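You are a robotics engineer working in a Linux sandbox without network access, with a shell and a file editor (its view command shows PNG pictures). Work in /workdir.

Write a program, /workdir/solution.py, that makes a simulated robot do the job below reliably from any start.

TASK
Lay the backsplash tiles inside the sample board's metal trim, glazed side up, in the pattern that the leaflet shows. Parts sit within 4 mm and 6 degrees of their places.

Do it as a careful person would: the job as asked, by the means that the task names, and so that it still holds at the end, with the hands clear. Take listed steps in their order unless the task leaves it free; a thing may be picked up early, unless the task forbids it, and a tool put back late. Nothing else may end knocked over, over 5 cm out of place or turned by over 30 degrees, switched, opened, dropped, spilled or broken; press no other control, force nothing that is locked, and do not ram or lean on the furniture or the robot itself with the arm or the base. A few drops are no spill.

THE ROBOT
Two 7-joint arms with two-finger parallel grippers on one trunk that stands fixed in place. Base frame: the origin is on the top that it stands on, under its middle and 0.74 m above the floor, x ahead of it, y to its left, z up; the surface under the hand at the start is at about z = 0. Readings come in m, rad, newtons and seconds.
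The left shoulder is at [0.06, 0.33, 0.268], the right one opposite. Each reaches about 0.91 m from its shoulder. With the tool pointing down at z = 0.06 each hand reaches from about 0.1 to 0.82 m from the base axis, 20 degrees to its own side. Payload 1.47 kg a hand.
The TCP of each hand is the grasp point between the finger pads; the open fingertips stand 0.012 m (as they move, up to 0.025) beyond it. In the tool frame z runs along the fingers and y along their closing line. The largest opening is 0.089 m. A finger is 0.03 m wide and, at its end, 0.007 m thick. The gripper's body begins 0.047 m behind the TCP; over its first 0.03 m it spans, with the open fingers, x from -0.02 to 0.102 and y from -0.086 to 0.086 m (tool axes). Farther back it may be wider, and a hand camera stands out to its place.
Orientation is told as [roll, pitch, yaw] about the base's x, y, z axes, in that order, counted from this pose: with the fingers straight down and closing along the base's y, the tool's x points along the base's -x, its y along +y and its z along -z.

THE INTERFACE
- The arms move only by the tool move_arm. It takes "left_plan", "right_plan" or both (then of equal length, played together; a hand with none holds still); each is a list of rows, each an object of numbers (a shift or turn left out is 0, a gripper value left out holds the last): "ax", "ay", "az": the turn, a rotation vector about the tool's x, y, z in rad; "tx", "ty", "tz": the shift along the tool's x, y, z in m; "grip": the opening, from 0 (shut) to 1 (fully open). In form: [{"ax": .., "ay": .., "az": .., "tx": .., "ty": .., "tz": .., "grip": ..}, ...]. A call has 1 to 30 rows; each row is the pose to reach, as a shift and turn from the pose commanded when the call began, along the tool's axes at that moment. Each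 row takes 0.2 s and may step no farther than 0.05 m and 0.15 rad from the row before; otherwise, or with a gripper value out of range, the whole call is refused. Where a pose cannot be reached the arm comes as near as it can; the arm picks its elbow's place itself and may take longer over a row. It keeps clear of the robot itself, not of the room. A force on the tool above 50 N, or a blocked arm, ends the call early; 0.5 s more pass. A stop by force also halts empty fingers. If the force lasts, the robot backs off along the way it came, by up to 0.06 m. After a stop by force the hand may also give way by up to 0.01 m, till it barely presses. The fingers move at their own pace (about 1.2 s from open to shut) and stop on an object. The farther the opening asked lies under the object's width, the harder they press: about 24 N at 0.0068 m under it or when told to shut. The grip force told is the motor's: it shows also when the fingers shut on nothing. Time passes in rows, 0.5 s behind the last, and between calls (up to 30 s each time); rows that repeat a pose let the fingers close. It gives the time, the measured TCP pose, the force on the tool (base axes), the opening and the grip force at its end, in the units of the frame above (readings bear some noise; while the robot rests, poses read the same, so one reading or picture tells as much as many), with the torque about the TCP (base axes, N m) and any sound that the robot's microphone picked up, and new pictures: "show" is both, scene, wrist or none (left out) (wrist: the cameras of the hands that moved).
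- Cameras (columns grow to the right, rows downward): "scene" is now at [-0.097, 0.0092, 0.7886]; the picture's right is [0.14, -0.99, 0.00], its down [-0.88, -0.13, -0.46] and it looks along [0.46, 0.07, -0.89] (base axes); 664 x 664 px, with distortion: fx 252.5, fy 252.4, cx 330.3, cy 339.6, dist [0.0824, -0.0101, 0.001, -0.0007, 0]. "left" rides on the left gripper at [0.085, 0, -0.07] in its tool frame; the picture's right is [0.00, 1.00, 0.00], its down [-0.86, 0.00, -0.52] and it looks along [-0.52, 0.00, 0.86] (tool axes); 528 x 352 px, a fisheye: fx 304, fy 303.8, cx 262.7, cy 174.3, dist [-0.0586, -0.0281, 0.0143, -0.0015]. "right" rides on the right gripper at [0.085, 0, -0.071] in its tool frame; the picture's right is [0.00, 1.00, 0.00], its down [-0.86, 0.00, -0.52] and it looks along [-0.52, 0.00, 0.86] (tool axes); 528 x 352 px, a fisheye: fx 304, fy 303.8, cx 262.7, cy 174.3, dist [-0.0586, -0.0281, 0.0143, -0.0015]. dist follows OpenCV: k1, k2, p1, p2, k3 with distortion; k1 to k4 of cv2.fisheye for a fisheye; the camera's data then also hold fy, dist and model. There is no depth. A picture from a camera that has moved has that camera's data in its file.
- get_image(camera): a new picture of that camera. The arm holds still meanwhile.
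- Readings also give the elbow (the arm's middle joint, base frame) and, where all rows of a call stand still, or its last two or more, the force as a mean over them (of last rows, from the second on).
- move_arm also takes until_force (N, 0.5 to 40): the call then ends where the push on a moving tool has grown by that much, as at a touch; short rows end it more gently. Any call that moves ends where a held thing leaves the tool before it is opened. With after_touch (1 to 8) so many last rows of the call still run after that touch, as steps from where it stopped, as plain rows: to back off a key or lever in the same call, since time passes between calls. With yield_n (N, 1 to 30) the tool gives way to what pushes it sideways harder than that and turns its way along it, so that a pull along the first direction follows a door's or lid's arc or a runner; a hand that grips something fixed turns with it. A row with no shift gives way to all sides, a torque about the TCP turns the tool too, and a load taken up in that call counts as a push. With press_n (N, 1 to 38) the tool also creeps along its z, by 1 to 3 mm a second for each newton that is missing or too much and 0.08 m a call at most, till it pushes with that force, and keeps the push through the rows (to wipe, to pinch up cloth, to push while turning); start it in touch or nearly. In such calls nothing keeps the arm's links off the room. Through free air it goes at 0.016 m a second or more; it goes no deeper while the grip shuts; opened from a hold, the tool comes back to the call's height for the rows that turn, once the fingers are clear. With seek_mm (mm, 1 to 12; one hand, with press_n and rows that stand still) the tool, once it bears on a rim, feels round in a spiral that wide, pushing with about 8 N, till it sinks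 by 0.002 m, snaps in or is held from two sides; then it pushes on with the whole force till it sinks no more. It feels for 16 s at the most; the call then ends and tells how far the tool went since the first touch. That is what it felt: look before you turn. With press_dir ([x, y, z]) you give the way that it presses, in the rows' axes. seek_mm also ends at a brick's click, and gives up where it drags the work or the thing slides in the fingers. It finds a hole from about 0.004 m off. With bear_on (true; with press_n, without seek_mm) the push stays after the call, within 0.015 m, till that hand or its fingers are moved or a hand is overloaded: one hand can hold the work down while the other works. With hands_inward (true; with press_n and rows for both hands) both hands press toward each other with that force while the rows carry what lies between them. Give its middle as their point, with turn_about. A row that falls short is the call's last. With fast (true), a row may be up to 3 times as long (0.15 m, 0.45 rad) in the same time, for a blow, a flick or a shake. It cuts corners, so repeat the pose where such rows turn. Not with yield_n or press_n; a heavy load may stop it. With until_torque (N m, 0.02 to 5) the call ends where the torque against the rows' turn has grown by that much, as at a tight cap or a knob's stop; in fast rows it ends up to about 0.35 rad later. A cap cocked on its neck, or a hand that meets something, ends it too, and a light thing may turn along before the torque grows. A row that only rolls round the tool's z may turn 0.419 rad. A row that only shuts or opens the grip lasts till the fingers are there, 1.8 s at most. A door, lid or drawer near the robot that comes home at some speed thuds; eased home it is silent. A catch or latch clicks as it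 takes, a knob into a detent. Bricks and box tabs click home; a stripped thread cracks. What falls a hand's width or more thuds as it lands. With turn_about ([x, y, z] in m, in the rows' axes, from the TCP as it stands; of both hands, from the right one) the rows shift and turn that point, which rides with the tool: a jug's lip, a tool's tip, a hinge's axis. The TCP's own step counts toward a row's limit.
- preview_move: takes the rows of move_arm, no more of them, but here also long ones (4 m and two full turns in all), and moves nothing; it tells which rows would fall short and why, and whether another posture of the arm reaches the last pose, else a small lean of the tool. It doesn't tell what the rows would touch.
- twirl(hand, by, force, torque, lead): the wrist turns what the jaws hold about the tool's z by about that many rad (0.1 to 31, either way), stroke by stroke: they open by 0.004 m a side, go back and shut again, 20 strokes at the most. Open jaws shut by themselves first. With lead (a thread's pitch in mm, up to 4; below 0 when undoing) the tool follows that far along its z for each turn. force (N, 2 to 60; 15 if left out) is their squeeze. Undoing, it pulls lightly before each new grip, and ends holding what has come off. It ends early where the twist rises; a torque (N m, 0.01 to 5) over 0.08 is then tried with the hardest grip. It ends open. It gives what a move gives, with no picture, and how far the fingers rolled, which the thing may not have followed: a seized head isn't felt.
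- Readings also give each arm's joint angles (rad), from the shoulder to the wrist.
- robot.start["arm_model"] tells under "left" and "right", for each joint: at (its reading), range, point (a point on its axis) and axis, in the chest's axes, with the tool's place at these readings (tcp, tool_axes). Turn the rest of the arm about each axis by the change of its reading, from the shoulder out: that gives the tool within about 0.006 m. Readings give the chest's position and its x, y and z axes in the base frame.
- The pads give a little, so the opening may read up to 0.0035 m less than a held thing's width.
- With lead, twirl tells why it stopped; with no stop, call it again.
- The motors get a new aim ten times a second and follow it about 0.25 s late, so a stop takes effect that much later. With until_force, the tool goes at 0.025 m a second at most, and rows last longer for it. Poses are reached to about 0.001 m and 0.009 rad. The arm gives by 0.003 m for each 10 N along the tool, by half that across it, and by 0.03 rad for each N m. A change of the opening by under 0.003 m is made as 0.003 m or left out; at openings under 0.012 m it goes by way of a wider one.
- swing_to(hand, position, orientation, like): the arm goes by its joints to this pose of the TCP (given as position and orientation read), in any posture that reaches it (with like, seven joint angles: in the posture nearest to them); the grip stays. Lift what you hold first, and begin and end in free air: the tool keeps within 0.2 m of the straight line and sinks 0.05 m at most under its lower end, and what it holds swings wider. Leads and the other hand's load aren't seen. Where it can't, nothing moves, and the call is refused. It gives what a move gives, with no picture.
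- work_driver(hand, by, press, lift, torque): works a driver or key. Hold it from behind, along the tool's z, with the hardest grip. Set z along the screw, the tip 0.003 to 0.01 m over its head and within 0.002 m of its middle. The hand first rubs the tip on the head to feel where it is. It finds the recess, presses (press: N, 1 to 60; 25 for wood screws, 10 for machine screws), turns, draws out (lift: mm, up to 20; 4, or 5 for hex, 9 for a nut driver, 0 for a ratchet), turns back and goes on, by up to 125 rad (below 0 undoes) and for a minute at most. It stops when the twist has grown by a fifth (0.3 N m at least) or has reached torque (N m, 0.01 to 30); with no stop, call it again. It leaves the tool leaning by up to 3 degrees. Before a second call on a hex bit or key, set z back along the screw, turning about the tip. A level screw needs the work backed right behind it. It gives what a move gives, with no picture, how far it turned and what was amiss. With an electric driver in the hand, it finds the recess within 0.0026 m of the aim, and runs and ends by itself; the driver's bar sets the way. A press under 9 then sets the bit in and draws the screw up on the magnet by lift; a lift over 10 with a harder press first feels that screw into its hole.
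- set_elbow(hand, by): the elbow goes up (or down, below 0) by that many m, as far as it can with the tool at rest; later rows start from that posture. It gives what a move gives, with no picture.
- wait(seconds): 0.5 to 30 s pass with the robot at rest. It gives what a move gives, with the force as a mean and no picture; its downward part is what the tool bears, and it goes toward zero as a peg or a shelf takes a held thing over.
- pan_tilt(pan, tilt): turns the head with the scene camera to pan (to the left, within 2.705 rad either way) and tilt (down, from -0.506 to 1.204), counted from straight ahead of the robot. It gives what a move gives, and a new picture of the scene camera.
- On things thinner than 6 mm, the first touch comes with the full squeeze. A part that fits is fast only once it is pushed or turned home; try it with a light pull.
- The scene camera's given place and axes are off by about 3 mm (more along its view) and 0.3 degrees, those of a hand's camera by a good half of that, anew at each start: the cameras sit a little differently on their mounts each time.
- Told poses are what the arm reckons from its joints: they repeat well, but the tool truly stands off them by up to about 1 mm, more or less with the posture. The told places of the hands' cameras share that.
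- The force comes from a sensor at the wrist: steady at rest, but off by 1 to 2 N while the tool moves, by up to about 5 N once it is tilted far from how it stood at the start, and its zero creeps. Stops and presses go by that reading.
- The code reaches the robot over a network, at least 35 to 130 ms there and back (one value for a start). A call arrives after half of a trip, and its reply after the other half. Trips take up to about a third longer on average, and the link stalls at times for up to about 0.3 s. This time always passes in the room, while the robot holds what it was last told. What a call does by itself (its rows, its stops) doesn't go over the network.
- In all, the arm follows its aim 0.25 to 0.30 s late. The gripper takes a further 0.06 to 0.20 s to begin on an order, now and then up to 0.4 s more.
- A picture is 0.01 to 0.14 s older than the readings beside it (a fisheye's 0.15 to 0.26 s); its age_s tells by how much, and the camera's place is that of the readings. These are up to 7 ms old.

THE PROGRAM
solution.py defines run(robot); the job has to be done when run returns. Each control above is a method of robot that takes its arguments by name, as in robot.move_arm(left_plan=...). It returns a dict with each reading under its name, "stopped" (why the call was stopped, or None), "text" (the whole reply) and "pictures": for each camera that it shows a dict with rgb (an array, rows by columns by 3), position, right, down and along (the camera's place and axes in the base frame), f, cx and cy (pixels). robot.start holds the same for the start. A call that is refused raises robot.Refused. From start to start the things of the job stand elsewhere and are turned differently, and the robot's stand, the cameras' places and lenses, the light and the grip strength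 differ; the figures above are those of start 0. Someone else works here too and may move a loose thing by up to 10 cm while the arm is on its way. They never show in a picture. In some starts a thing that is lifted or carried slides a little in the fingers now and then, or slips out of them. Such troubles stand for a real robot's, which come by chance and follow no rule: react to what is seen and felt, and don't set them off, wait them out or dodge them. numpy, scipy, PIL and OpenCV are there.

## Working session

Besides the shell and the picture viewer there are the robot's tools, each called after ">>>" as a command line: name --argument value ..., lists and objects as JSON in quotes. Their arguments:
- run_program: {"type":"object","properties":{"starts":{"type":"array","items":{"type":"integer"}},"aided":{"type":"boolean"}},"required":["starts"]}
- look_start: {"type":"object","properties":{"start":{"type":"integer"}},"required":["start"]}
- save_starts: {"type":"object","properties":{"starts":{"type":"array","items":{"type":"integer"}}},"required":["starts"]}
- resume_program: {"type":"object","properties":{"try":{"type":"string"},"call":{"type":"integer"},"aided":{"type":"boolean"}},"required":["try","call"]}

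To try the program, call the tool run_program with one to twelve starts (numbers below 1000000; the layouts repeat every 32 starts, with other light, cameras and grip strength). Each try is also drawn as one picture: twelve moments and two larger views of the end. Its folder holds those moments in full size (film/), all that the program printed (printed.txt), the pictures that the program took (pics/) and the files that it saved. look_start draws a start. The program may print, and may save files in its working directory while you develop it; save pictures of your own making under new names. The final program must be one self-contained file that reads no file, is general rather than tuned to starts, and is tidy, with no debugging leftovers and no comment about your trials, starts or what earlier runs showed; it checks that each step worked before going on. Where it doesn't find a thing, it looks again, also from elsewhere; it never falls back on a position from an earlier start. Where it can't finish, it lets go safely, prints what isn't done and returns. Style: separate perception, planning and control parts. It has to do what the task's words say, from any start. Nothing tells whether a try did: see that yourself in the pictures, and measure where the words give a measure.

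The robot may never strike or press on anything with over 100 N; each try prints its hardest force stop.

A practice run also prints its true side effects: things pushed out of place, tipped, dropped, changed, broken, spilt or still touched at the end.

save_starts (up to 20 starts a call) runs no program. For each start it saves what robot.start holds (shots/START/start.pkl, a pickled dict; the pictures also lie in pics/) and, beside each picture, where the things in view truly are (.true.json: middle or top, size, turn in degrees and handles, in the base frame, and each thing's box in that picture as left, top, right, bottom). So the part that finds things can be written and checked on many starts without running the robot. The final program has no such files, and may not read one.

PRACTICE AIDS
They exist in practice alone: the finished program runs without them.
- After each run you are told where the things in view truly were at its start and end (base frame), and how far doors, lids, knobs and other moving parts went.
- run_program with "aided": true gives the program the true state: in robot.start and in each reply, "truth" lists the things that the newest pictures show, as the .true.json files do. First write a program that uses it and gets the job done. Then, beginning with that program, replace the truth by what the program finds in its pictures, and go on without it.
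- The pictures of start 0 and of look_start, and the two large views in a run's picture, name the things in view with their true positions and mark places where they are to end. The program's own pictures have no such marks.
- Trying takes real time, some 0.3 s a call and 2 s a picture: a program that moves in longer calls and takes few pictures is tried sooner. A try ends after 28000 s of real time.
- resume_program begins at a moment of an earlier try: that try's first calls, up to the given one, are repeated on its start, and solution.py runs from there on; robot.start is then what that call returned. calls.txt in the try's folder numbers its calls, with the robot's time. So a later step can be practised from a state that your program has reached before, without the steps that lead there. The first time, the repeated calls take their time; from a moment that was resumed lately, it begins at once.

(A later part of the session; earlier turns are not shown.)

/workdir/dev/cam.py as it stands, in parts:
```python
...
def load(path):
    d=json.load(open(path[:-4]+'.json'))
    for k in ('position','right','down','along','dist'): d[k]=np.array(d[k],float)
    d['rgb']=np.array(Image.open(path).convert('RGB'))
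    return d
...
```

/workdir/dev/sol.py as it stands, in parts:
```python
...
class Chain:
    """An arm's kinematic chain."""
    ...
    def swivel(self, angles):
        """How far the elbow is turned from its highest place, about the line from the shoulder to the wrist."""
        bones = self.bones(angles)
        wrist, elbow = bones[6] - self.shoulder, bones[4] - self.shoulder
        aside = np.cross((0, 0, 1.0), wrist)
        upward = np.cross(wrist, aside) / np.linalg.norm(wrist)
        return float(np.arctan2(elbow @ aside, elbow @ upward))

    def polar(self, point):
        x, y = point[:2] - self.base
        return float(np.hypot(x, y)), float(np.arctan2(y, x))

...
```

```bash
cd /workdir; cat dev/p3a_paths.py; cat dev/build.sh
```

```text
# ----------------------------------------------------------------------------
# Planning: reach and paths
# ----------------------------------------------------------------------------

NEAREST = 0.205
FARTHEST = 0.72
WRIST_RANGE = 2.85
TRAVEL_HEIGHT = 0.10
SKIMMING_HEIGHT = 0.065
STAGING_RADIUS = 0.23
OTHER_ARM_RADIUS = 0.185
ELBOW_CLEARANCE = 0.15

# Points on the outside of the gripper's body, its camera and the wrist, in the tool's frame.
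HAND = np.vstack([at_height(rim_points(outline, 0.025), z) for outline, z in (
    (box(-0.02, -0.086, 0.02, 0.086), -0.047), (box(0.02, -0.025, 0.104, 0.025), -0.047),
    (box(-0.02, -0.05, 0.02, 0.05), 0.0), (box(-0.045, -0.06, 0.11, 0.06), -0.1),
    (disc((0, 0), 0.065), -0.16), (disc((0, 0), 0.075), -0.22))])


class Chain:
    """An arm's kinematic chain."""

    def __init__(self, model, chest):
        self.angles = np.array(model["at"])
        self.points = np.vstack([model["point"], model["tcp"]]) + chest
        self.axes = np.array(model["axis"])
        self.base = self.points[0, :2]
        self.shoulder = np.append(self.base, self.points[1, 2])
        self.side = np.sign(self.base[1])
        self.housing = -0.055 * self.side * self.axes[1]
        self.upper_arm, self.forearm = np.linalg.norm(np.diff(self.points[[1, 3, 5]], axis=0), axis=1)
        self.hand_length = abs((self.points[-1] - self.points[5]) @ self.axes[6])
        self.wrist_offset = np.linalg.norm(np.cross(self.points[-1] - self.points[5], self.axes[6]))

    def links(self, angles):
        """How the foot and each link stand, as motions from where the model has them."""
        motions = [np.eye(4)]
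        for point, axis, change in zip(self.points, self.axes, np.asarray(angles) - self.angles):
            motions.append(motions[-1] @ frame(point, axis / np.linalg.norm(axis) * change) @ frame(-point))
        return motions

    def bones(self, angles):
        """The line through the arm's foot, its joints, the shoulder's housing and the TCP."""
        points = self.points + np.outer(np.arange(len(self.points)) == 1, self.housing)
        return np.array([np.append(self.base, 0.0), *map(apply, self.links(angles), points)])

    def postures(self, angles, poses):
        """The joint angles at each next pose of a path. The arm turns its joints as little as it can."""
        for here, there in zip(poses, poses[1:]):
            twist = np.append((there - here)[:3, 3], here[:3, :3] @ turn_between(here, there))
            for _ in range(2):
                links = self.links(angles)
                points = np.array([*map(apply, links, self.points)])
                axes = np.array([link[:3, :3] @ axis for link, axis in zip(links, self.axes)])
                jacobian = np.hstack([np.cross(axes, points[-1] - points[:-1]), axes])
                angles = angles + jacobian @ np.linalg.solve(jacobian.T @ jacobian + 1e-5 * np.eye(6), twist / 2)
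            yield angles

    def raised_elbow(self, tool):
        """The point of the table under the elbow when that is at its highest."""
        flange = tool[:3, 3] - self.hand_length * tool[:3, 2]
        radius, bearing = self.polar(flange)
        out, up = radius - self.wrist_offset, flange[2] - self.shoulder[2]
        span = np.hypot(out, up)
        cosine = (self.upper_arm ** 2 + span ** 2 - self.forearm ** 2) / (2 * self.upper_arm * span)
        reach = self.upper_arm * np.cos(np.arctan2(up, out) + np.arccos(np.clip(cosine, -1, 1)))
        return self.base + reach * np.array([np.cos(bearing), np.sin(bearing)])

    def swivel(self, angles):
        """How far the elbow is turned from its highest place, about the line from the shoulder to the wrist."""
        bones = self.bones(angles)
        wrist, elbow = bones[6] - self.shoulder, bones[4] - self.shoulder
        aside = np.cross((0, 0, 1.0), wrist)
        upward = np.cross(wrist, aside) / np.linalg.norm(wrist)
        return float(np.arctan2(elbow @ aside, elbow @ upward))

    def polar(self, point):
        x, y = point[:2] - self.base
        return float(np.hypot(x, y)), float(np.arctan2(y, x))

    def from_other_arm(self, point):
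        return np.linalg.norm(point[..., :2] - self.base * [1, -1], axis=-1)

    def spin(self, tool):
        """How far the wrist is turned from where the camera faces away from the arm's foot."""
        return wrap(heading_and_lean(tool)[0] - self.polar(tool[:3, 3])[1])

    def pose_at(self, radius, bearing, z, spin=0.0):
        x, y = self.base + radius * np.array([np.cos(bearing), np.sin(bearing)])
        return hand_pose((x, y, z), bearing + spin)

    def pose_over(self, point, z, spin=0.0):
        return self.pose_at(*self.polar(point), z, spin)

    def plain_posture(self, tool):
        sense = np.sign(self.axes[0, 2])
        return [float(sense * self.polar(tool[:3, 3])[1]), 0.0, 0.0, 1.8, 0.0, 1.3, float(-sense * self.spin(tool))]

    def reaches(self, tool, margin=0.0):
        return (NEAREST + margin < self.polar(tool[:3, 3])[0] < FARTHEST - margin
                and self.from_other_arm(tool[:3, 3]) > OTHER_ARM_RADIUS + margin
                and abs(self.spin(tool)) < WRIST_RANGE - 10 * margin)

    def lean_needed(self, point):
        """How far the hand has to lean away from the arm's foot for its tip to get to a point."""
        short = NEAREST + 0.01 - self.polar(point)[0]
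        return min(0.5, 0.1 + 4.5 * short) if short > 0 else 0.0

    def crossing(self, start, goal, bend=0.0):
        """A path that keeps off the arm's foot, and the wrist off its limit. "bend" draws it inward, or ahead."""
        least = min(0.225, self.polar(start[:3, 3])[0], self.polar(goal[:3, 3])[0])
        poses = []
        for share in np.linspace(0, 1, 17)[1:]:
            bulge = bend * np.sin(np.pi * share) ** 0.5
            point = start[:3, 3] + share * (goal[:3, 3] - start[:3, 3]) + (max(0.0, -bulge), 0, 0)
            radius, bearing = self.polar(point)
            radius = max(least, radius - max(0.0, bulge))
            spin = self.spin(start) + share * (self.spin(goal) - self.spin(start))
            lean = heading_and_lean(start)[1] * (1 - share) + heading_and_lean(goal)[1] * share
            poses.append(hand_pose(self.pose_at(radius, bearing, point[2])[:3, 3], bearing + spin, lean))
        return poses


def raised(pose, z):
    return shifted(pose, (0, 0, max(0.0, z - pose[2, 3])))


def hand_room(scene, tool, body=HAND):
    """How far the hand keeps from the leaflet, the trunk and what stands beyond the table's sides."""
    points = apply(tool, body)
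    x, y, z = apply(inverse(scene.leaflet), points).T
    leaflet = np.max([z * np.sin(LEAFLET_LEAN) - y * np.cos(LEAFLET_LEAN), np.abs(x) - LEAFLET_WIDTH / 2,
                      z - LEAFLET_LENGTH * np.cos(LEAFLET_LEAN), y - LEAFLET_DEPTH], axis=0)
    trunk = np.hypot(*points[:, :2].T) - np.where(points[:, 2] < 0.05, TRUNK_FOOT_RADIUS, TRUNK_RADIUS)
    beyond = 0.15 - outside_by(scene.table, points)
    return float(min(leaflet.min(), trunk.min(), beyond.min()))


def elbow_room(chain, scene, tool):
    """How much room to spare the raised elbow has to the wall, with the hand in this pose."""
    return scene.wall - ELBOW_CLEARANCE - chain.raised_elbow(tool)[1]


def rest_pose(chain, scene):
    """Where a hand waits: out to its side, but less far unless there is known to be room."""
    wide, narrow = (chain.pose_at(0.30, bearing * chain.side, 0.33) for bearing in (0.6, 0.4))
    return wide if scene and hand_room(scene, wide) > 0.02 else narrow


def headroom(solids, tool):
    """How far the gripper's body keeps from the low things under it."""
    points = apply(tool, HAND[HAND[:, 2] < 0])
    return min(np.maximum(outside_by(solid.outline, points), points[:, 2] - solid.top).min() for solid in solids)


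def loaded_hand(kind, held):
    """The hand's points together with those of the tile that it holds."""
    return np.vstack([HAND, apply(held, at_height(rim_points(KINDS[kind].outline, 0.02), -THICKNESS))])


def route(chain, scene, start, goal, height=TRAVEL_HEIGHT, body=HAND):
    """The legs of a free path: up, across and down. None if there is none."""
    def near_foot(pose):
        return chain.polar(pose[:3, 3])[0] < NEAREST - 0.01

    def above(pose, z):
        return raised(pose, SKIMMING_HEIGHT if near_foot(pose) else z)

    def staged(pose, z):
        radius, bearing = chain.polar(pose[:3, 3])
        outward = (STAGING_RADIUS - radius) * near_foot(pose)
        for turn in np.array([0.0, -0.4, -0.8]) * np.sign(bearing):
            way = np.array([np.cos(bearing + turn), np.sin(bearing + turn), 0]) / np.cos(turn / 2)
            stage = shifted(raised(pose, z), outward * way)
            if hand_room(scene, stage, body) > 0.02:
                break
        return stage

    needed = min(0.02, hand_room(scene, start, body), hand_room(scene, goal, body)) - 0.003
    spare = min(0.0, elbow_room(chain, scene, raised(start, height))) - 0.003
    for z, bend in ((height, 0.0), (height, 0.07), (height, -0.07), (height, 0.15), (height + 0.1, 0.15), (0.33, 0.1)):
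        crossing = chain.crossing(staged(start, z), staged(goal, z), bend)
        if all(hand_room(scene, pose, body) > needed and elbow_room(chain, scene, pose) > spare for pose in crossing):
            up, over = above(start, z), above(goal, z)
            legs = [[up], [staged(start, z), *crossing, over], [goal]]
            return legs[int(up[2, 3] < start[2, 3] + 0.003):2 + int(over[2, 3] > goal[2, 3])]
    return None


def lookouts(chain, scene, point, z):
    """Poses from which the hand's camera sees a point of the table well."""
    radius, bearing = chain.polar(point)
    spins = ((0, 0), (0, 1.3), (0, -1.3), (0.03, 2.5), (0.03, -2.5), (0.08, 2.7), (0.08, -2.7))
    for (up, aside), (back, spin) in product(((0, 0), (0.05, 0.08), (0.07, 0), (0.1, 0.16)), spins):
        reach = np.clip(radius - back, STAGING_RADIUS, FARTHEST - 0.04)
        pose = chain.pose_at(reach, bearing - np.sign(bearing) * aside / reach, z + up, spin)
        x, y, depth = apply(inverse(pose), (*point[:2], 0.0)) - HAND_CAMERA
        in_sight = -1.1 < x / depth < -0.1 and abs(y) < 0.8 * depth
        if (in_sight and hand_room(scene, pose) > 0.015 and elbow_room(chain, scene, pose) > 0
                and chain.from_other_arm(pose[:3, 3]) > OTHER_ARM_RADIUS + 0.03):
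            yield pose


def divide(start, legs, step, turn, rest=False):
    """Evenly spaced poses along each leg of a path, no farther apart than the step and the turn."""
    poses = []
    for leg in legs:
        line = [start, *leg]
        lengths = np.cumsum([0.0] + [max(np.linalg.norm(b[:3, 3] - a[:3, 3]) / step,
                                         np.linalg.norm(turn_between(a, b)) / turn, 1e-9)
                                     for a, b in zip(line, leg)])
        marks = np.linspace(0, lengths[-1], int(lengths[-1]) + 2)[1:]
        for place in np.interp(marks, lengths, np.arange(len(line))):
            index = min(int(place), len(leg) - 1)
            poses.append(blend(line[index], line[index + 1], place - index))
        start = leg[-1]
        poses += [start] * rest
    return poses


#!/bin/bash
# build.sh: sol.py only; build.sh dev: solution.py with the dev log; build.sh go: final solution.py
cd /workdir/dev; cat p[0-9]*.py > sol.py
[ "$1" = "go" ] && cp sol.py ../solution.py
[ "$1" = "dev" ] && cat sol.py x_log.py $2 > ../solution.py
python3 -m pyflakes sol.py 2>/dev/null; python3 -c "import sol"
```

```bash
cd /workdir; cat dev/t35.py; cat dev/x_log.py; ls keep keep/r23 | head -80
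```

```text
from tl import *
import re,sys
def tool_of(rd,s): return frame(rd[s+'_position'],Rotation.from_euler('xyz',rd[s+'_orientation']).as_matrix()@TOOL_DOWN)
for f in sorted(glob.glob(f'../keep/{sys.argv[1]}/*/log.json')):
    d=f[:-9];L=json.load(open(f));st=pickle.load(open(d+'/start.pkl','rb'));rd=st;ch=Chain(st['arm_model']['left'],st['chest position'])
    edge=float(re.findall(r'[-\d.]+',open(d+'/trace.txt').read().split('find_table')[1].split('\n')[2])[1])
    ys=[];sw=[];held=0;lost=0;dur=[]
    for i,c in enumerate(L,1):
        r=c.get('reply',{})
        if 'left_position' not in r: continue
        rows=c['args'].get('left_plan')
        if rows and len(rows)>2:
            T=tool_of(rd,'left');P=[T]+[T@frame([w.get(k,0) for k in('tx','ty','tz')],[w.get(k,0) for k in('ax','ay','az')]) for w in rows]
            ys+=[ch.bones(q)[4,1] for q in ch.postures(rd['left_joint angles'],P)]
        if c['name']=='swing_to' and c['args']['hand']=='left' and np.linalg.norm(np.subtract(c['args']['position'],rd['left_position']))<0.001:
            sw.append(np.linalg.norm(np.subtract(r['left_position'],rd['left_position'])));dur.append(r['time_s']-rd['time_s'])
            if rd['left_grasp_force']>5 and rd['left_grip_width']>0.01: held+=1;lost+=r['left_grip_width']<rd['left_grip_width']-0.003
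        rd=r
    print(d,'edge',edge,'elbow to wall %.3f'%(edge+0.175-max(ys)),'swings',len(sw),'held',held,'lost in swing',lost,'s %.1f'%np.mean(dur or [0]),'off %.1f'%(1000*max(sw or [0])))


# ---- development log (not part of the final program)
import json as _json, time as _time, traceback as _tb
_LOG, _TXT = [], []
def _d(p): return 'None' if p is None else '(%.1f %.1f %.1f | %.2f t%.1f)'%(*(p[:3,3]*1000),np.degrees(yaw_of(p)),np.degrees(tilt_of(p)))
def _f(p): return 'None' if p is None else str((p[:3,3]*1000).round(1))+str(np.degrees(Rotation.from_matrix(p[:3,:3]).as_rotvec()).round(1))
def _say(*a): _TXT.append(' '.join(map(str,a)))
def _fmt(x):
    if isinstance(x,Tile): return f'{x.kind}{_d(x.pose)}q{x.quality:.2f}'
    if isinstance(x,np.ndarray): return _d(x) if x.shape==(4,4) else str(x.round(4))
    if isinstance(x,Arm): return x.name
    if isinstance(x,Carry): return f'Carry {x.side} {_fmt(x.tile)} hold{_d(x.grasp.hold)} o{x.grasp.opening:.3f} c{x.grasp.cost:.2f} to{_d(x.target)} slot {x.slot}'
    if isinstance(x,Toppling): return f'Toppling {x.side} {_fmt(x.tile)} from{_d(x.touch)} to{_d(x.end)}'
    if isinstance(x,Turnover): return f'Turnover {x.side} {_fmt(x.tile)} hold{_d(x.grasp.hold)}'
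    if isinstance(x,Drag): return f'Drag {x.side} {_fmt(x.tile)} touch{_d(x.touch)} by {x.shift.round(4)}'
    if isinstance(x,Fit): return f'Fit{_d(x.pose)} mount {_f(x.mount)} q{x.quality:.2f}'
    if isinstance(x,(View,Scene)): return '.'
    if isinstance(x,(list,tuple)): return '['+', '.join(map(_fmt,x))+']' if not (x and isinstance(x[0],Solid)) else '.'
    return str(x)
_depth=[0]
def _trace(owner,name,args=True):
    f=owner[name] if isinstance(owner,dict) else getattr(owner,name)
    def g(*a,**k):
        shown=' '.join(_fmt(x) for x in a if not isinstance(x,Job)) if args else ''
        if not isinstance(owner,dict): _say(' '*_depth[0]+name,shown)
        _depth[0]+=1
        try: r=f(*a,**k)
        finally: _depth[0]-=1
        if isinstance(owner,dict): _say(' '*_depth[0]+name,shown,'->',_fmt(r))
        elif r is not None: _say(' '*_depth[0]+'->',_fmt(r))
        return r
    if isinstance(owner,dict): owner[name]=g
    else: setattr(owner,name,g)
for _n in 'fill carry drag pick insert seat set_down put_away turn_over topple take_over review refute lose search peek check_board move_board calibrate feels_laid'.split(): _trace(Job,_n)
for _n in 'calibrate_hand find_board find_leaflet find_table choose_tiles refit_board'.split(): _trace(globals(),_n,False)
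for _n in ('refit_held',): _trace(globals(),_n)
_ep=entry_pose
def entry_pose(sc,slot,bl):
    r=_ep(sc,slot,bl);_say(' '*_depth[0]+'entry',((r-slot_pose(PATTERN[slot]))[:2,3]*1000).round(1),'after',[((b-slot_pose(PATTERN[slot]))[:3,3]*1000).round(1) for b in bl[-1:]]);return r
_rl=refit_laid
def _o(slot,p): return 'None' if p is None else '%.1f,%.1f,%.1f'%(*((p-slot_pose(PATTERN[slot]))[:2,3]*1000),np.degrees(wrap(yaw_of(p)-PATTERN[slot].yaw,np.pi/2)))
def refit_laid(v,sc,slot,sh):
    r=_rl(v,sc,slot,sh);_say(' '*_depth[0]+('laid' if sh>0.002 else 'neighbour'),slot,_o(slot,sc.laid[slot]),'->',_o(slot,r));return r
_update=Job.update
def _upd(self,view,tile,*a,**k):
    b=tile.pose; f=locate_tile(view,tile.kind,tile.pose,self.scene.supports(tile),*(a or (k.get('shift',0.009),k.get('turn',0.12))))
    ok=confirms(f,tile)
    if ok: tile.pose=f.pose
    _say(' '*_depth[0]+'update',tile.kind,_d(b),'->',_fmt(f),'on board',_d(inverse(self.scene.board)@f.pose) if outside_by(footprint(self.scene.board,TRIM_INSIDE),f.pose[:2,3])<0 else '');return ok
Job.update=_upd
_settle=Arm.settle
def _st(self,pose,*a,**k):
    n=len(_LOG);e=inverse(pose)@self.pose;_settle(self,pose,*a,**k);_say(' '*_depth[0]+'settle',len(_LOG)-n,_f(e),'->',_f(inverse(pose)@self.pose))
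Arm.settle=_st
_call=Link.call
def _lcall(self,name,**k):
    _q=self.readings.get(k.get('hand','')+'_joint angles');_t=self.readings['time_s']
    try: r=_call(self,name,**k)
    except self.robot.Refused as e:
        _LOG.append({'name':name,'refused':str(e)});_say(' '*_depth[0]+f'#{len(_LOG)} REFUSED',name,e);raise
    _LOG.append({'name':name,'args':k,'reply':{a:b for a,b in r.items() if a not in('pictures',)}})
    if name=='preview_move' and 'every row is in reach' not in r['text']: _say(' '*_depth[0]+f'#{len(_LOG)} preview:',r['text'][:300])
    if name in('set_elbow','swing_to'): _say(' '*_depth[0]+f'#{len(_LOG)}',name,k['hand'],_q,'->',r[k['hand']+'_joint angles'],'%.1fs'%(r['time_s']-_t),r['text'][:60].replace('\n',' '))
    if name=='get_image': _say(' '*_depth[0]+f'#{len(_LOG)} picture',k['camera'],'t',self.readings['time_s'])
    if r.get('stopped') or 'press_n' in k or 'sound' in str(r.keys()):
        h='left' if 'left_plan' in k else 'right'
        _say(' '*_depth[0]+f'#{len(_LOG)} stop:',r.get('stopped'),r.get(h+'_position'),'F',r.get(h+'_wrist_force'),'T',r.get(h+'_wrist_torque'),'w',r.get(h+'_grip_width'),[ (a,b) for a,b in r.items() if 'sound' in a])
    return r
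Link.call=_lcall
_do0=Job.do
def _do1(self):
    try: _do0(self)
    except CannotFinish: raise
    except Exception: print(_tb.format_exc()[-900:]);raise
Job.do=_do1
_run=run
def run(robot):
    np.set_printoptions(suppress=True,linewidth=200)
    try: _run(robot)
    except Exception: print(_tb.format_exc()[-900:])
    finally:
        open('trace.txt','w').write('\n'.join(_TXT)+'\n');_json.dump(_LOG,open('log.json','w'),default=lambda o:np.asarray(o).tolist())
        import pickle as _p; _p.dump(robot.start,open('start.pkl','wb'))
    c=lambda w:sum(l.strip().startswith(w) for l in _TXT)
    print({w:c(w) for w in('carry','drag','turn_over','topple','set_down','lose','review','check_board','feels_laid')},'blocked',sum('after [a' in l for l in _TXT),'stops',sum('stop:' in l for l in _TXT))
keep:
dev_r15
dev_r18
dev_r20
dev_r21
dev_r23
exp2
g
leaf0
probe0
r11
r13
r15
r16
r17
r18
r19
r20
r21
r22
r23
rest1

keep/r23:
123
65
72
75
79
82
84
85
87
90
91
94
```

```bash
cd /workdir/dev; cat > t36.py <<'E'
from tl import *
import sys
rows=[]
for f in sorted(glob.glob(f'../keep/{sys.argv[1]}/*/log.json')):
    d=f[:-9];L=json.load(open(f));st=pickle.load(open(d+'/start.pkl','rb'));rd=st;ch=Chain(st['arm_model']['left'],st['chest position'])
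    for i,c in enumerate(L,1):
        r=c.get('reply',{})
        if c.get('refused') and c['name']=='swing_to':
            q=rd['left_joint angles'];rows.append((ch.polar(np.array(rd['left_position']))[0],rd['left_position'][2],q[3],q[2],ch.swivel(q),None,None,d[-4:],i))
        if 'left_position' not in r: continue
        if c['name']=='swing_to' and c['args']['hand']=='left' and np.linalg.norm(np.subtract(c['args']['position'],rd['left_position']))<0.001:
            q=rd['left_joint angles'];p=r['left_joint angles']
            rows.append((ch.polar(np.array(rd['left_position']))[0],rd['left_position'][2],q[3],q[2],ch.swivel(q),p[2],ch.swivel(p),d[-4:],i))
        rd=r
for r in sorted(rows,key=lambda r:-r[2]): print(*[('%.2f'%x if isinstance(x,float) else x) for x in r])
E
python3 t36.py r23
```

```text
0.21 0.08 3.11 0.35 -0.25 None None 3/82 57
0.21 0.08 3.10 0.39 -0.28 None None 3/82 59
0.22 0.08 3.08 0.43 -0.30 None None 3/82 61
0.21 0.11 3.07 -0.34 0.30 None None 3/94 304
0.21 0.12 3.03 0.31 -0.31 0.79 -0.88 3/75 50
0.22 0.10 3.03 -0.35 0.28 -0.99 1.03 3/75 378
0.22 0.11 3.02 -0.34 0.28 -0.91 0.90 3/75 375
0.24 0.08 3.02 0.48 -0.29 None None 3/82 63
0.23 0.12 3.00 -0.34 0.28 -0.75 0.70 3/75 372
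0.23 0.11 2.99 -0.33 0.26 -0.96 0.95 3/82 165
0.24 0.11 2.97 -0.49 0.35 -0.94 0.82 3/82 168
0.22 0.14 2.96 -0.32 0.30 0.67 -0.69 3/75 332
0.26 0.08 2.96 -0.46 0.23 -1.04 0.69 3/82 176
0.26 0.08 2.95 0.53 -0.26 1.07 -0.71 3/82 65
0.25 0.10 2.95 -0.39 0.25 -0.94 0.76 3/85 146
0.25 0.10 2.95 -0.53 0.35 -0.99 0.83 3/85 149
0.23 0.13 2.93 -0.32 0.27 0.87 -0.90 3/79 89
0.22 0.16 2.92 0.30 -0.32 0.69 -0.81 3/94 276
0.21 0.17 2.92 0.29 -0.36 0.47 -0.61 3/75 47
0.22 0.17 2.89 0.29 -0.33 0.60 -0.74 3/94 273
0.22 0.20 2.84 0.31 -0.40 0.40 -0.54 3/75 44
0.22 0.20 2.81 0.28 -0.36 0.41 -0.53 3/94 270
0.24 0.20 2.77 0.29 -0.33 0.50 -0.60 3/75 283
0.23 0.22 2.77 0.24 -0.31 0.31 -0.39 3/75 280
0.23 0.22 2.76 0.24 -0.31 0.30 -0.41 3/75 41
0.23 0.24 2.70 0.23 -0.32 -0.09 0.12 3/75 302
0.24 0.24 2.67 0.25 -0.33 0.15 -0.19 3/75 39
0.23 0.25 2.66 -0.26 0.37 0.00 -0.00 3/75 465
0.29 0.20 2.65 0.39 -0.29 0.71 -0.63 3/91 317
0.28 0.21 2.64 0.45 -0.39 0.62 -0.59 3/91 314
0.28 0.23 2.63 0.29 -0.28 0.54 -0.55 3/91 311
0.36 0.08 2.61 0.67 -0.06 0.00 -0.00 3/79 101
0.34 0.16 2.60 0.48 -0.21 0.27 -0.11 3/91 320
0.26 0.25 2.60 -0.29 0.33 0.28 -0.32 3/65 383
0.37 0.08 2.59 0.68 -0.04 0.27 -0.01 3/82 230
0.25 0.26 2.58 0.23 -0.28 0.01 -0.01 3/82 12
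0.25 0.28 2.57 -0.26 0.36 -0.00 0.00 3/72 182
0.30 0.23 2.57 0.33 -0.25 0.62 -0.54 /123 300
0.25 0.28 2.55 -0.25 0.32 0.00 -0.00 3/94 333
0.28 0.26 2.55 0.25 -0.26 0.25 -0.26 3/75 12
0.23 0.29 2.54 -0.20 0.31 -0.00 0.00 3/72 308
0.25 0.28 2.54 -0.24 0.31 -0.01 0.01 3/75 97
0.38 0.11 2.54 0.66 -0.10 0.02 -0.00 3/94 116
0.27 0.27 2.53 -0.28 0.31 -0.14 0.15 3/87 301
0.38 0.11 2.53 0.68 -0.10 0.06 -0.01 3/85 117
0.30 0.25 2.52 0.35 -0.31 0.34 -0.30 3/75 14
0.27 0.28 2.52 -0.24 0.28 0.01 -0.01 3/79 147
0.29 0.26 2.52 -0.13 0.12 0.22 -0.21 /123 325
0.24 0.29 2.52 0.23 -0.34 0.01 -0.01 3/82 10
0.33 0.22 2.52 -0.37 0.23 0.02 -0.01 3/79 341
0.25 0.29 2.51 0.26 -0.35 0.01 -0.02 3/75 10
0.40 0.08 2.49 0.68 0.02 0.29 0.01 3/72 259
0.32 0.24 2.49 -0.16 0.11 0.56 -0.44 3/91 348
0.27 0.29 2.48 0.27 -0.32 0.01 -0.01 3/72 10
0.32 0.25 2.48 0.33 -0.25 0.49 -0.39 3/72 12
0.26 0.30 2.47 -0.24 0.30 -0.01 0.01 3/79 343
0.27 0.29 2.47 -0.25 0.30 0.00 -0.00 3/91 217
0.26 0.30 2.46 -0.26 0.32 -0.00 0.00 3/87 303
0.27 0.29 2.46 0.26 -0.30 0.01 -0.02 3/65 10
0.27 0.29 2.46 0.26 -0.30 0.01 -0.01 3/85 10
0.28 0.29 2.46 0.27 -0.31 0.00 -0.00 3/94 10
0.27 0.30 2.45 0.25 -0.30 0.01 -0.01 /123 10
0.27 0.30 2.45 0.25 -0.30 0.01 -0.01 3/91 10
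0.39 0.16 2.44 0.59 -0.14 -0.07 0.02 3/65 218
0.28 0.29 2.43 0.26 -0.28 0.01 -0.01 3/79 10
0.34 0.24 2.43 0.50 -0.32 0.50 -0.32 3/72 15
0.28 0.30 2.43 0.26 -0.28 0.01 -0.01 3/87 10
0.28 0.30 2.42 -0.23 0.26 -0.01 0.02 3/75 292
0.34 0.25 2.41 0.40 -0.23 0.51 -0.31 3/65 12
0.34 0.25 2.40 0.38 -0.23 0.50 -0.31 3/85 12
0.40 0.16 2.39 0.62 -0.11 0.00 -0.00 3/65 92
0.34 0.26 2.38 0.38 -0.24 0.38 -0.24 3/91 12
0.28 0.32 2.38 -0.27 0.31 -0.01 0.01 3/75 467
0.39 0.20 2.37 -0.53 0.15 -0.03 0.01 3/91 215
0.28 0.32 2.37 -0.26 0.30 -0.01 0.01 3/94 158
0.28 0.32 2.37 -0.25 0.28 -0.01 0.01 3/85 176
0.28 0.32 2.36 -0.26 0.29 -0.01 0.01 3/91 351
0.36 0.25 2.33 0.44 -0.23 0.18 -0.09 /123 12
0.41 0.18 2.33 -0.73 0.14 0.02 -0.00 3/94 331
0.37 0.25 2.33 0.46 -0.23 0.14 -0.06 3/91 14
0.29 0.33 2.33 -0.29 0.32 -0.01 0.01 /123 24
0.45 0.13 2.27 0.70 0.07 0.18 0.02 3/72 22
0.46 0.08 2.25 0.61 0.15 -0.39 -0.09 3/87 253
0.46 0.08 2.24 0.65 0.16 -0.50 -0.12 3/79 315
0.47 0.08 2.22 0.60 0.16 0.52 0.13 /123 69
0.47 0.08 2.22 0.62 0.17 0.59 0.16 3/65 204
0.48 0.08 2.20 0.58 0.16 0.58 0.16 3/91 85
0.48 0.08 2.20 0.57 0.16 0.58 0.16 /123 71
0.48 0.08 2.19 0.57 0.17 0.58 0.16 /123 187
0.48 0.08 2.18 0.60 0.17 0.56 0.16 /123 73
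0.48 0.08 2.18 0.60 0.18 0.55 0.16 3/91 87
0.48 0.08 2.17 0.59 0.17 0.59 0.17 /123 75
0.48 0.08 2.17 0.57 0.17 0.57 0.17 3/91 89
0.49 0.08 2.15 0.61 0.19 0.57 0.18 /123 77
0.49 0.08 2.15 0.60 0.19 0.55 0.17 /123 189
0.49 0.08 2.15 0.60 0.19 0.60 0.19 3/91 91
0.45 0.21 2.14 0.67 -0.04 0.06 -0.00 3/65 15
0.49 0.08 2.13 0.60 0.20 0.29 0.09 /123 79
0.49 0.08 2.13 0.62 0.21 0.29 0.09 3/91 93
0.49 0.08 2.12 0.57 0.19 0.48 0.15 /123 191
0.50 0.08 2.09 0.51 0.18 0.51 0.18 /123 193
0.50 0.08 2.09 0.52 0.18 0.52 0.18 3/91 193
0.46 0.21 2.09 0.69 0.00 0.69 0.00 3/94 12
0.51 0.08 2.06 0.53 0.20 -0.54 -0.20 3/91 195
0.51 0.08 2.05 0.53 0.20 0.54 0.20 /123 195
0.48 0.21 2.02 0.68 0.06 0.11 0.01 3/85 15
0.52 0.11 2.01 0.54 0.18 0.37 0.11 3/87 153
0.49 0.19 2.00 0.72 0.11 0.04 0.01 3/94 16
0.52 0.08 2.00 0.55 0.23 0.47 0.19 /123 197
0.50 0.21 1.97 0.65 0.09 -0.04 -0.01 3/87 12
0.54 0.08 1.94 0.49 0.21 0.49 0.21 /123 199
0.51 0.19 1.92 0.65 0.15 -0.07 -0.01 3/79 14
0.55 0.08 1.88 0.51 0.24 0.30 0.14 /123 201
0.55 0.12 1.83 0.46 0.19 0.02 0.01 3/79 228
0.57 0.08 1.81 -0.42 -0.21 0.01 0.01 3/75 442
0.58 0.16 1.66 0.44 0.20 0.01 0.00 3/91 18
0.58 0.18 1.64 0.45 0.20 0.03 0.01 /123 16
0.58 0.18 1.64 0.48 0.21 0.04 0.02 /123 20
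0.63 0.11 1.47 0.41 0.26 0.00 0.00 3/75 435
0.65 0.08 1.33 0.37 0.27 0.01 0.01 3/91 327
```

```bash
cd /workdir; awk '/^fill 2/,/^fill 3/' keep/r23/82/trace.txt | grep -v -E 'set_elbow|swing_to|REFUSED|picture' | cut -c1-230 | head -90
```

```text
fill 2
 carry left Carry left liner(310.8 391.6 12.0 | 8.67 t0.0)q0.95 hold(0.0 0.0 20.7 | 90.00 t0.0) o0.038 c0.00 to(234.5 44.3 32.0 | -96.76 t0.0) slot 2
  pick left liner(310.8 391.6 12.0 | 8.67 t0.0)q0.95 [(0.0 0.0 20.7 | 90.00 t0.0), 0.038, 0.0]
   update liner (310.8 391.6 12.0 | 8.67 t0.0) -> liner(310.4 390.2 12.0 | 8.30 t0.0)q0.85 on board 
   settle 0 [ 0.5 -0.2  0.4][-0.1  0.3 -0.4] -> [ 0.5 -0.2  0.4][-0.1  0.3 -0.4]
  -> (-0.2 0.0 20.3 | 90.00 t0.0)
  insert left liner(310.4 390.2 12.0 | 8.30 t0.0)q0.95 (-0.2 0.0 20.3 | 90.00 t0.0) 2
   refit_held . liner (233.7 44.0 59.2 | -96.91 t0.0) -> (231.5 44.3 59.1 | -97.02 t0.0)
   refit_board  -> (223.8 -43.0 0.0 | -96.65 t0.0)
   entry [2.7 0. ] after []
   settle 4 [ 0.2 -0.7 -0.7][0.  0.  0.3] -> [-0.2  0.3  0.1][0.  0.  0.3]
   #119 stop: stopped in row 5 (left hand): the force on the tool changed by as much as was asked; the commanded pose now lies on the row's line, as far along as the tool got [0.236, 0.0404, 0.0605] F [-0.4, -0.3, -1.4] T [0.04, -
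   refit_held . liner (233.4 40.9 52.2 | -96.39 t0.0) -> (234.5 40.4 52.3 | -96.45 t0.0)
   refit_board  -> (223.7 -43.4 0.0 | -96.69 t0.0)
   entry [ 3.  -1.8] after [array([3.3, 0. , 8.1])]
   settle 5 [-0.6  0.2 -0.2][0.  0.  0.3] -> [ 0.7  0.2 -1.1][0.  0.  0.3]
   #128 stop: stopped in row 5 (left hand): the force on the tool changed by as much as was asked; the commanded pose now lies on the row's line, as far along as the tool got [0.2327, 0.0407, 0.0606] F [0.5, -0.4, -0.9] T [0.09, -
   refit_held . liner (231.7 41.1 52.6 | -96.45 t0.1) -> (230.9 41.3 52.4 | -96.44 t0.1)
   refit_board  -> (224.0 -43.5 0.0 | -96.72 t0.0)
   entry [3.  1.8] after [array([ 3.3, -2.2,  8.3])]
   settle 5 [-0.5  0.1 -0.1][ 0.  -0.1  0.2] -> [ 0.7 -0.9  0.1][-0.  -0.1 -0.3]
   #137 stop: stopped in row 5 (left hand): the force on the tool changed by as much as was asked; the commanded pose now lies on the row's line, as far along as the tool got [0.2382, 0.0399, 0.0617] F [-0.6, -0.3, -0.8] T [0.04, 
   refit_held . liner (236.0 40.2 53.5 | -96.96 t0.2) -> (235.4 40.6 53.4 | -96.89 t0.2)
   refit_board  -> (223.9 -43.1 0.0 | -96.68 t0.0)
   entry [2.7 0. ] after [array([3.2, 2.2, 9.2])]
   settle 1 [-0.3 -0.1  0.5][-0.4 -0.1 -0.3] -> [ 0.3  0.2 -0.1][ 0.1 -0.2  0.2]
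   #142 stop: stopped in row 5 (left hand): the force on the tool changed by as much as was asked; the commanded pose now lies on the row's line, as far along as the tool got [0.2363, 0.0409, 0.0608] F [-0.5, -0.1, -1.7] T [0.01, 
   refit_held . liner (233.6 41.6 51.7 | -96.89 t0.4) -> (235.3 40.8 51.9 | -96.91 t0.4)
   refit_board  -> (223.9 -43.4 0.0 | -96.73 t0.0)
   entry [3.  1.8] after [array([ 2.4, -0.1,  8.2])]
   settle 1 [-0.1  0.7 -0.3][-0.4 -0.2 -0.3] -> [-0.3 -0.2 -0. ][ 0.1 -0.2  0.2]
   #147 stop: stopped in row 5 (left hand): the force on the tool changed by as much as was asked; the commanded pose now lies on the row's line, as far along as the tool got [0.2378, 0.04, 0.0606] F [-1.0, 0.3, 0.1] T [-0.03, -0.
   refit_held . liner (235.4 40.3 52.5 | -96.91 t0.3) -> (237.1 40.3 52.7 | -96.92 t0.3)
   refit_board  -> (224.0 -43.4 0.0 | -96.71 t0.0)
   entry [ 3.  -2.1] after [array([3.4, 3.2, 8.2])]
   settle 1 [ 1.  -0.1  0.8][ 0.1 -0.1 -0.3] -> [-0.2 -0.2 -0.2][ 0.1 -0.2  0.2]
   #152 stop: stopped in row 5 (left hand): the force on the tool changed by as much as was asked; the commanded pose now lies on the row's line, as far along as the tool got [0.2309, 0.0408, 0.0616] F [-0.1, -0.4, -0.5] T [0.05, 
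  -> [(0.7 0.3 20.3 | 90.13 t0.0), False]
  put_away left liner(310.4 390.2 12.0 | 8.30 t0.0)q0.95 (0.7 0.3 20.3 | 90.13 t0.0) [(310.4 390.2 12.0 | 8.30 t0.0)]
   set_down left liner(310.4 390.2 12.0 | 8.30 t0.0)q0.95 (0.7 0.3 20.3 | 90.13 t0.0) (310.4 390.2 12.0 | 8.30 t0.0)
    #156 stop: stopped in row 10 (left hand): the force on the tool changed by as much as was asked; the commanded pose now lies on the row's line, as far along as the tool got [0.3109, 0.3891, 0.0325] F [-0.3, 0.1, -0.5] T [0.07,
    update liner (311.1 389.8 12.0 | 8.57 t0.0) -> liner(310.0 388.5 12.0 | 8.51 t0.0)q0.81 on board 
  check_board 
   peek [0.2321 0.0262 0.    ] 0.17
   -> .
   refit_board  -> (224.4 -43.0 0.0 | -96.69 t0.0)
   laid 0 -0.1,-1.7,-0.4 -> 0.2,-0.6,0.2
   laid 1 -0.2,0.8,-0.2 -> -0.6,0.5,-0.5
 carry left Carry left liner(310.0 388.5 12.0 | 8.51 t0.0)q0.95 hold(0.0 0.0 20.7 | -90.00 t0.0) o0.038 c0.00 to(234.6 43.9 32.0 | -96.69 t0.0) slot 2
  pick left liner(310.0 388.5 12.0 | 8.51 t0.0)q0.95 [(0.0 0.0 20.7 | -90.00 t0.0), 0.038, 0.0]
   update liner (310.0 388.5 12.0 | 8.51 t0.0) -> liner(310.4 390.0 12.0 | 8.44 t0.0)q0.87 on board 
   settle 0 [0.4 0.1 0.3][0.2 0.2 0.1] -> [0.4 0.1 0.3][0.2 0.2 0.1]
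  -> (-0.4 0.0 20.3 | -90.00 t0.0)
  insert left liner(310.4 390.0 12.0 | 8.44 t0.0)q0.95 (-0.4 0.0 20.3 | -90.00 t0.0) 2
   refit_held . liner (234.0 43.1 58.4 | -96.88 t0.4) -> (232.6 43.3 58.3 | -96.97 t0.4)
   refit_board  -> (224.7 -42.8 0.0 | -96.71 t0.0)
   entry [2.7 0. ] after []
   settle 4 [0.  1.2 0. ][ 0.2 -0.3 -0.3] -> [-0.4  0.3 -0.4][ 0.2  0.2 -0.2]
  -> [(1.0 0.1 20.4 | -89.91 t0.0), True]
  seat left liner(310.4 390.0 12.0 | 8.44 t0.0)q0.95 (1.0 0.1 20.4 | -89.91 t0.0) 2
   refit_held . liner (234.0 41.5 38.0 | -96.39 t0.4) -> (233.0 41.3 37.8 | -96.31 t0.4)
   refit_board  -> (224.8 -43.5 0.0 | -96.74 t0.0)
   settle 2 [ 1.8 -3.5  0.1][-0.4 -0.2 -0.4] -> [ 0.3 -0.1 -0.1][0.2 0.1 0.1]
   #192 stop: stopped in row 6 (left hand): the force on the tool changed by as much as was asked; the commanded pose now lies on the row's line, as far along as the tool got [0.2367, 0.0444, 0.0567] F [-1.4, 1.3, 3.7] T [0.04, -0
   refit_board  -> (224.6 -44.0 0.0 | -96.57 t0.0)
   neighbour 0 0.1,-0.9,0.0 -> -0.7,-0.9,-0.3
   neighbour 1 -0.5,0.6,-0.4 -> -0.8,0.3,-0.2
   laid 2 -0.9,-0.4,-0.1 -> -0.9,-0.4,-0.5
fill 3
```

```bash
cd /workdir; sed -n 1,175p dev/p3b_steps.py
```

```text
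# ----------------------------------------------------------------------------
# Planning: grasps, drags and the way into a slot
# ----------------------------------------------------------------------------

# The joints between laid tiles leave no room for a finger, so a tile is held by the top of its
# sides only, and let go when it is in its slot with the fingertips just over its neighbours.
GRIP_DEPTH = 0.0045
DEEP_GRIP = 0.008
FINGER_CLEARANCE = 0.0013
FINGER_WIDTH = 0.030
FINGER_THICKNESS = 0.007
FINGER_TAPER = 0.25
HOVER_HEIGHT = LAID_TOP + THICKNESS + 0.015

# A tile is turned over by passing it between the hands, which face each other with level fingers.
MEETING_HEIGHT = 0.15
MEETING_DISTANCE = 0.15
TO_LEVEL = frame(turn=(0, np.pi / 2, 0))
TO_OTHER_FACE = frame((0, 0, -THICKNESS), (0, np.pi, 0))

# "hold" is the tool's pose in the tile's frame. A step without a slot leaves its tile on the table.
Grasp = namedtuple("Grasp", "hold opening cost")
Carry = namedtuple("Carry", "side tile grasp target slot")
Drag = namedtuple("Drag", "side tile touch end shift slot")
Toppling = namedtuple("Toppling", "side tile touch end")
Turnover = namedtuple("Turnover", "side tile grasp")


def finger_room(tool, opening, width, solids):
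    """How far the open fingers keep from what they go down beside."""
    tips = apply(tool, [(x * FINGER_WIDTH / 2, y * width / 2, tip_reach(width)) for y in (-1, 1) for x in (-1, 1)])
    room = 0.02
    for sign, lowest in zip((-1, 1), tips[:, 2].reshape(2, 2).min(axis=1)):
        for solid in solids:
            if solid.top > lowest - 0.001:
                thickness = FINGER_THICKNESS + FINGER_TAPER * (solid.top - lowest)
                near, far = sorted(sign * np.array([width / 2, opening / 2 + thickness]))
                section = at_height(box(-FINGER_WIDTH / 2, near, FINGER_WIDTH / 2, far), tip_reach(width))
                room = min(room, gap_between(apply(tool, section)[::-1, :2], solid.outline))
    return room


def grasps(scene, tile, without, least_room=0.002):
    """The ways to grip a tile across its width where it lies."""
    kind = KINDS[tile.kind]
    solids = [solid for solid in scene.solids(without) if gap_between(tile.outline, solid.outline) < 0.05]
    height = tip_reach(kind.width) - (GRIP_DEPTH if kind.lie == FACE_UP else DEEP_GRIP)
    found = []
    for quarter, heading, along in product(range(1 + (kind.symmetry == 4)), (np.pi / 2, -np.pi / 2), kind.grips):
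        hold = flat(0, 0, 0, quarter * np.pi / 2) @ hand_pose((0, along, height), heading)
        clear = hand_room(scene, tile.pose @ hold)
        for play in (0.014, 0.008) if clear > 0.004 else ():
            room = finger_room(tile.pose @ hold, kind.width + play, kind.width, solids)
            if room > least_room:
                cost = (15 * abs(along - kind.grips[0]) + 40 * (0.014 - play) + 60 * max(0, 0.007 - room)
                        + 25 * max(0, 0.02 - clear) + sum(np.allclose(hold, old) for old in tile.holds))
                found.append(Grasp(hold, kind.width + play, cost))
                break
    return found


def strain(chain, scene, tool, margin=0.0):
    """A cost for working near the limits of an arm's reach, or None beyond them."""
    if not chain.reaches(tool, margin) or elbow_room(chain, scene, raised(tool, 0.13)) < margin:
        return None
    radius, clear = chain.polar(tool[:3, 3])[0], hand_room(scene, tool)
    if clear < 0.004 + margin / 2:
        return None
    return (4 * max(0, radius - 0.58) + 15 * max(0, 0.225 - radius) + 25 * max(0, 0.02 - clear)
            + 25 * max(0, 0.23 - chain.from_other_arm(tool[:3, 3])) + 0.6 * max(0, abs(chain.spin(tool)) - 2.2))


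def takings(scene, chains, tile, without, margin=0.0):
    """The ways for an arm to take a tile, even if that lies off by the margin: cost, side and grasp."""
    return [(grasp.cost + cost, side, grasp) for grasp in grasps(scene, tile, without, 0.002 + 0.4 * margin)
            for side, chain in chains.items()
            if (cost := strain(chain, scene, tile.pose @ grasp.hold, margin)) is not None]


def carries(scene, chains, tile, ways, place, slot, at_work=None):
    """The carries to a place that begin with one of these ways to take a tile, each with its cost."""
    found = []
    for taking, side, grasp in ways:
        chain, start = chains[side], tile.pose @ grasp.hold
        for target in alike_poses(tile.kind, place):
            goal = shifted(target @ grasp.hold, (0, 0, GRIP_DEPTH))
            putting = strain(chain, scene, goal)
            if putting is not None:
                effort = distance(start, goal) + 0.08 * abs(chain.spin(goal) - chain.spin(start))
                cost = taking + putting + effort + 0.15 * (side != at_work)
                found.append((cost, Carry(side, tile, grasp, target, slot)))
    return found


def least_cost(options):
    return min((option[0] for option in options), default=np.inf)


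def cheapest(options, count):
    return [step for _, step in sorted(options, key=lambda option: option[0])[:count]]


def on_table(scene, outline):
    return outside_by(scene.table, outline).max() < -0.025 and 0.0 < outline[:, 0].min() < outline[:, 0].max() < 0.66


def free_places(scene, tile, near):
    """Poses on the bare table with room around the tile, the nearest first."""
    solids = scene.solids(tile)
    points = area_points(scene.table, 0.03)
    poses = []
    for yaw in yaw_of(tile.pose) + np.arange(0, 2 * np.pi / KINDS[tile.kind].symmetry, np.pi / 4):
        outline = footprint(flat(0, 0, 0, yaw), KINDS[tile.kind].outline)
        room = np.min([gap_between(outline, solid.outline, points) for solid in solids], axis=0)
        poses += [flat(*point, THICKNESS, yaw) for point in points[room > 0.028] if on_table(scene, outline + point)]
    return sorted(poses, key=lambda pose: distance(pose, near))


def relays(scene, chains, tile, slot):
    """Carries to a free place from which the tile can be laid with another grip or by the other arm."""
    place = scene.board @ slot_pose(PATTERN[slot])
    ways = takings(scene, chains, tile, tile)
    options = []
    for spot in free_places(scene, tile, blend(flat(*tile.pose[:2, 3]), place, 0.5))[:1500] if ways else ():
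        there = carries(scene, chains, tile, ways, spot, None)
        if there and (distance(spot, tile.pose) > 0.02 or abs(wrap(yaw_of(spot) - yaw_of(tile.pose))) > 0.3):
            moved = Tile(tile.kind, spot)
            onward = carries(scene, chains, moved, takings(scene, chains, moved, tile, 0.01), place, slot)
            if onward:
                options.append((least_cost(there) + least_cost(onward), cheapest(there, 1)[0]))
        if len(options) >= 25 and least_cost(options) < 0.5 + 0.02 * len(options):
            break
    return cheapest(options, 6)


def touch_pose(point, heading, bearing, lean):
    """The shut fingertips on a point, the hand leaning toward the bearing."""
    tool = hand_pose((0, 0, 0), heading, lean * np.array([-np.sin(bearing), np.cos(bearing), 0]))
    corner = np.sign(np.round(-tool[2, :2], 2)) * (FINGER_WIDTH / 2, FINGER_THICKNESS)
    return shifted(tool, point - apply(tool, (*corner, tip_reach(0.0))))


def touches(scene, chains, tile, shift, slot=None):
    """Drags of a tile by this shift with the shut fingertips on its face, each with its cost."""
    kind = KINDS[tile.kind]
    points = apply(tile.pose, at_height(area_points(inset(kind.outline, min(0.006, kind.width / 3)), 0.003), 0.0))
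    offsets = points - apply(tile.pose, (*kind.middle, 0))
    ahead = np.append(shift, 0) / (np.linalg.norm(shift) + 0.005)
    swerve = np.linalg.norm(offsets, axis=1) + 2 * np.abs(np.cross(offsets, ahead)[:, 2]) - 0.8 * offsets @ ahead
    solids, options = scene.supports(tile), []
    for side, chain in chains.items():
        radii = np.linalg.norm(points[:, :2] - chain.base, axis=1)
        crowding = np.maximum(0, OTHER_ARM_RADIUS + 0.01 - chain.from_other_arm(points))
        marks = [swerve + 50 * (np.maximum(0, least - radii) + crowding) for least in (0.122, 0.132, 0.145)]
        for best in set(np.argmin(marks, axis=1)):
            start, end = points[best], points[best] + (*shift, 0)
            far, lean = max(radii[best], chain.polar(end)[0]), chain.lean_needed(start)
            last_lean = max(chain.lean_needed(end), min(lean, 0.1))
            if far > FARTHEST or crowding[best] > 0.01 or last_lean > 5 * lean + 1e-9:
                continue
            for aside, spin in product((0.0, 0.5, -0.5) if lean else (0.0,), (1.57, -1.57, 0.0)):
                bearing = chain.polar(start)[1] + aside
                touch, last = (touch_pose(point, bearing + spin, bearing, angle / np.cos(aside))
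                               for point, angle in ((start, lean), (end, last_lean)))
                way = [blend(touch, last, share) for share in (0.0, 0.33, 0.67, 1.0)]
                clear = min(min(hand_room(scene, tool), headroom(solids, tool)) for tool in way)
                spare = min(elbow_room(chain, scene, shifted(tool, (0, 0, 0.05))) for tool in (touch, last))
                if clear > 0.004 and spare > 0 and abs(chain.spin(last)) < WRIST_RANGE:
                    awkward = (spin == 0) != (radii[best] < 0.142)
                    cost = swerve[best] + 0.1 * far + 0.04 * awkward + 0.02 * abs(aside) + 2 * max(0, 0.02 - clear)
                    options.append((cost, Drag(side, tile, touch, last, shift, slot)))
    return options


def free_shifts(scene, tile):
```

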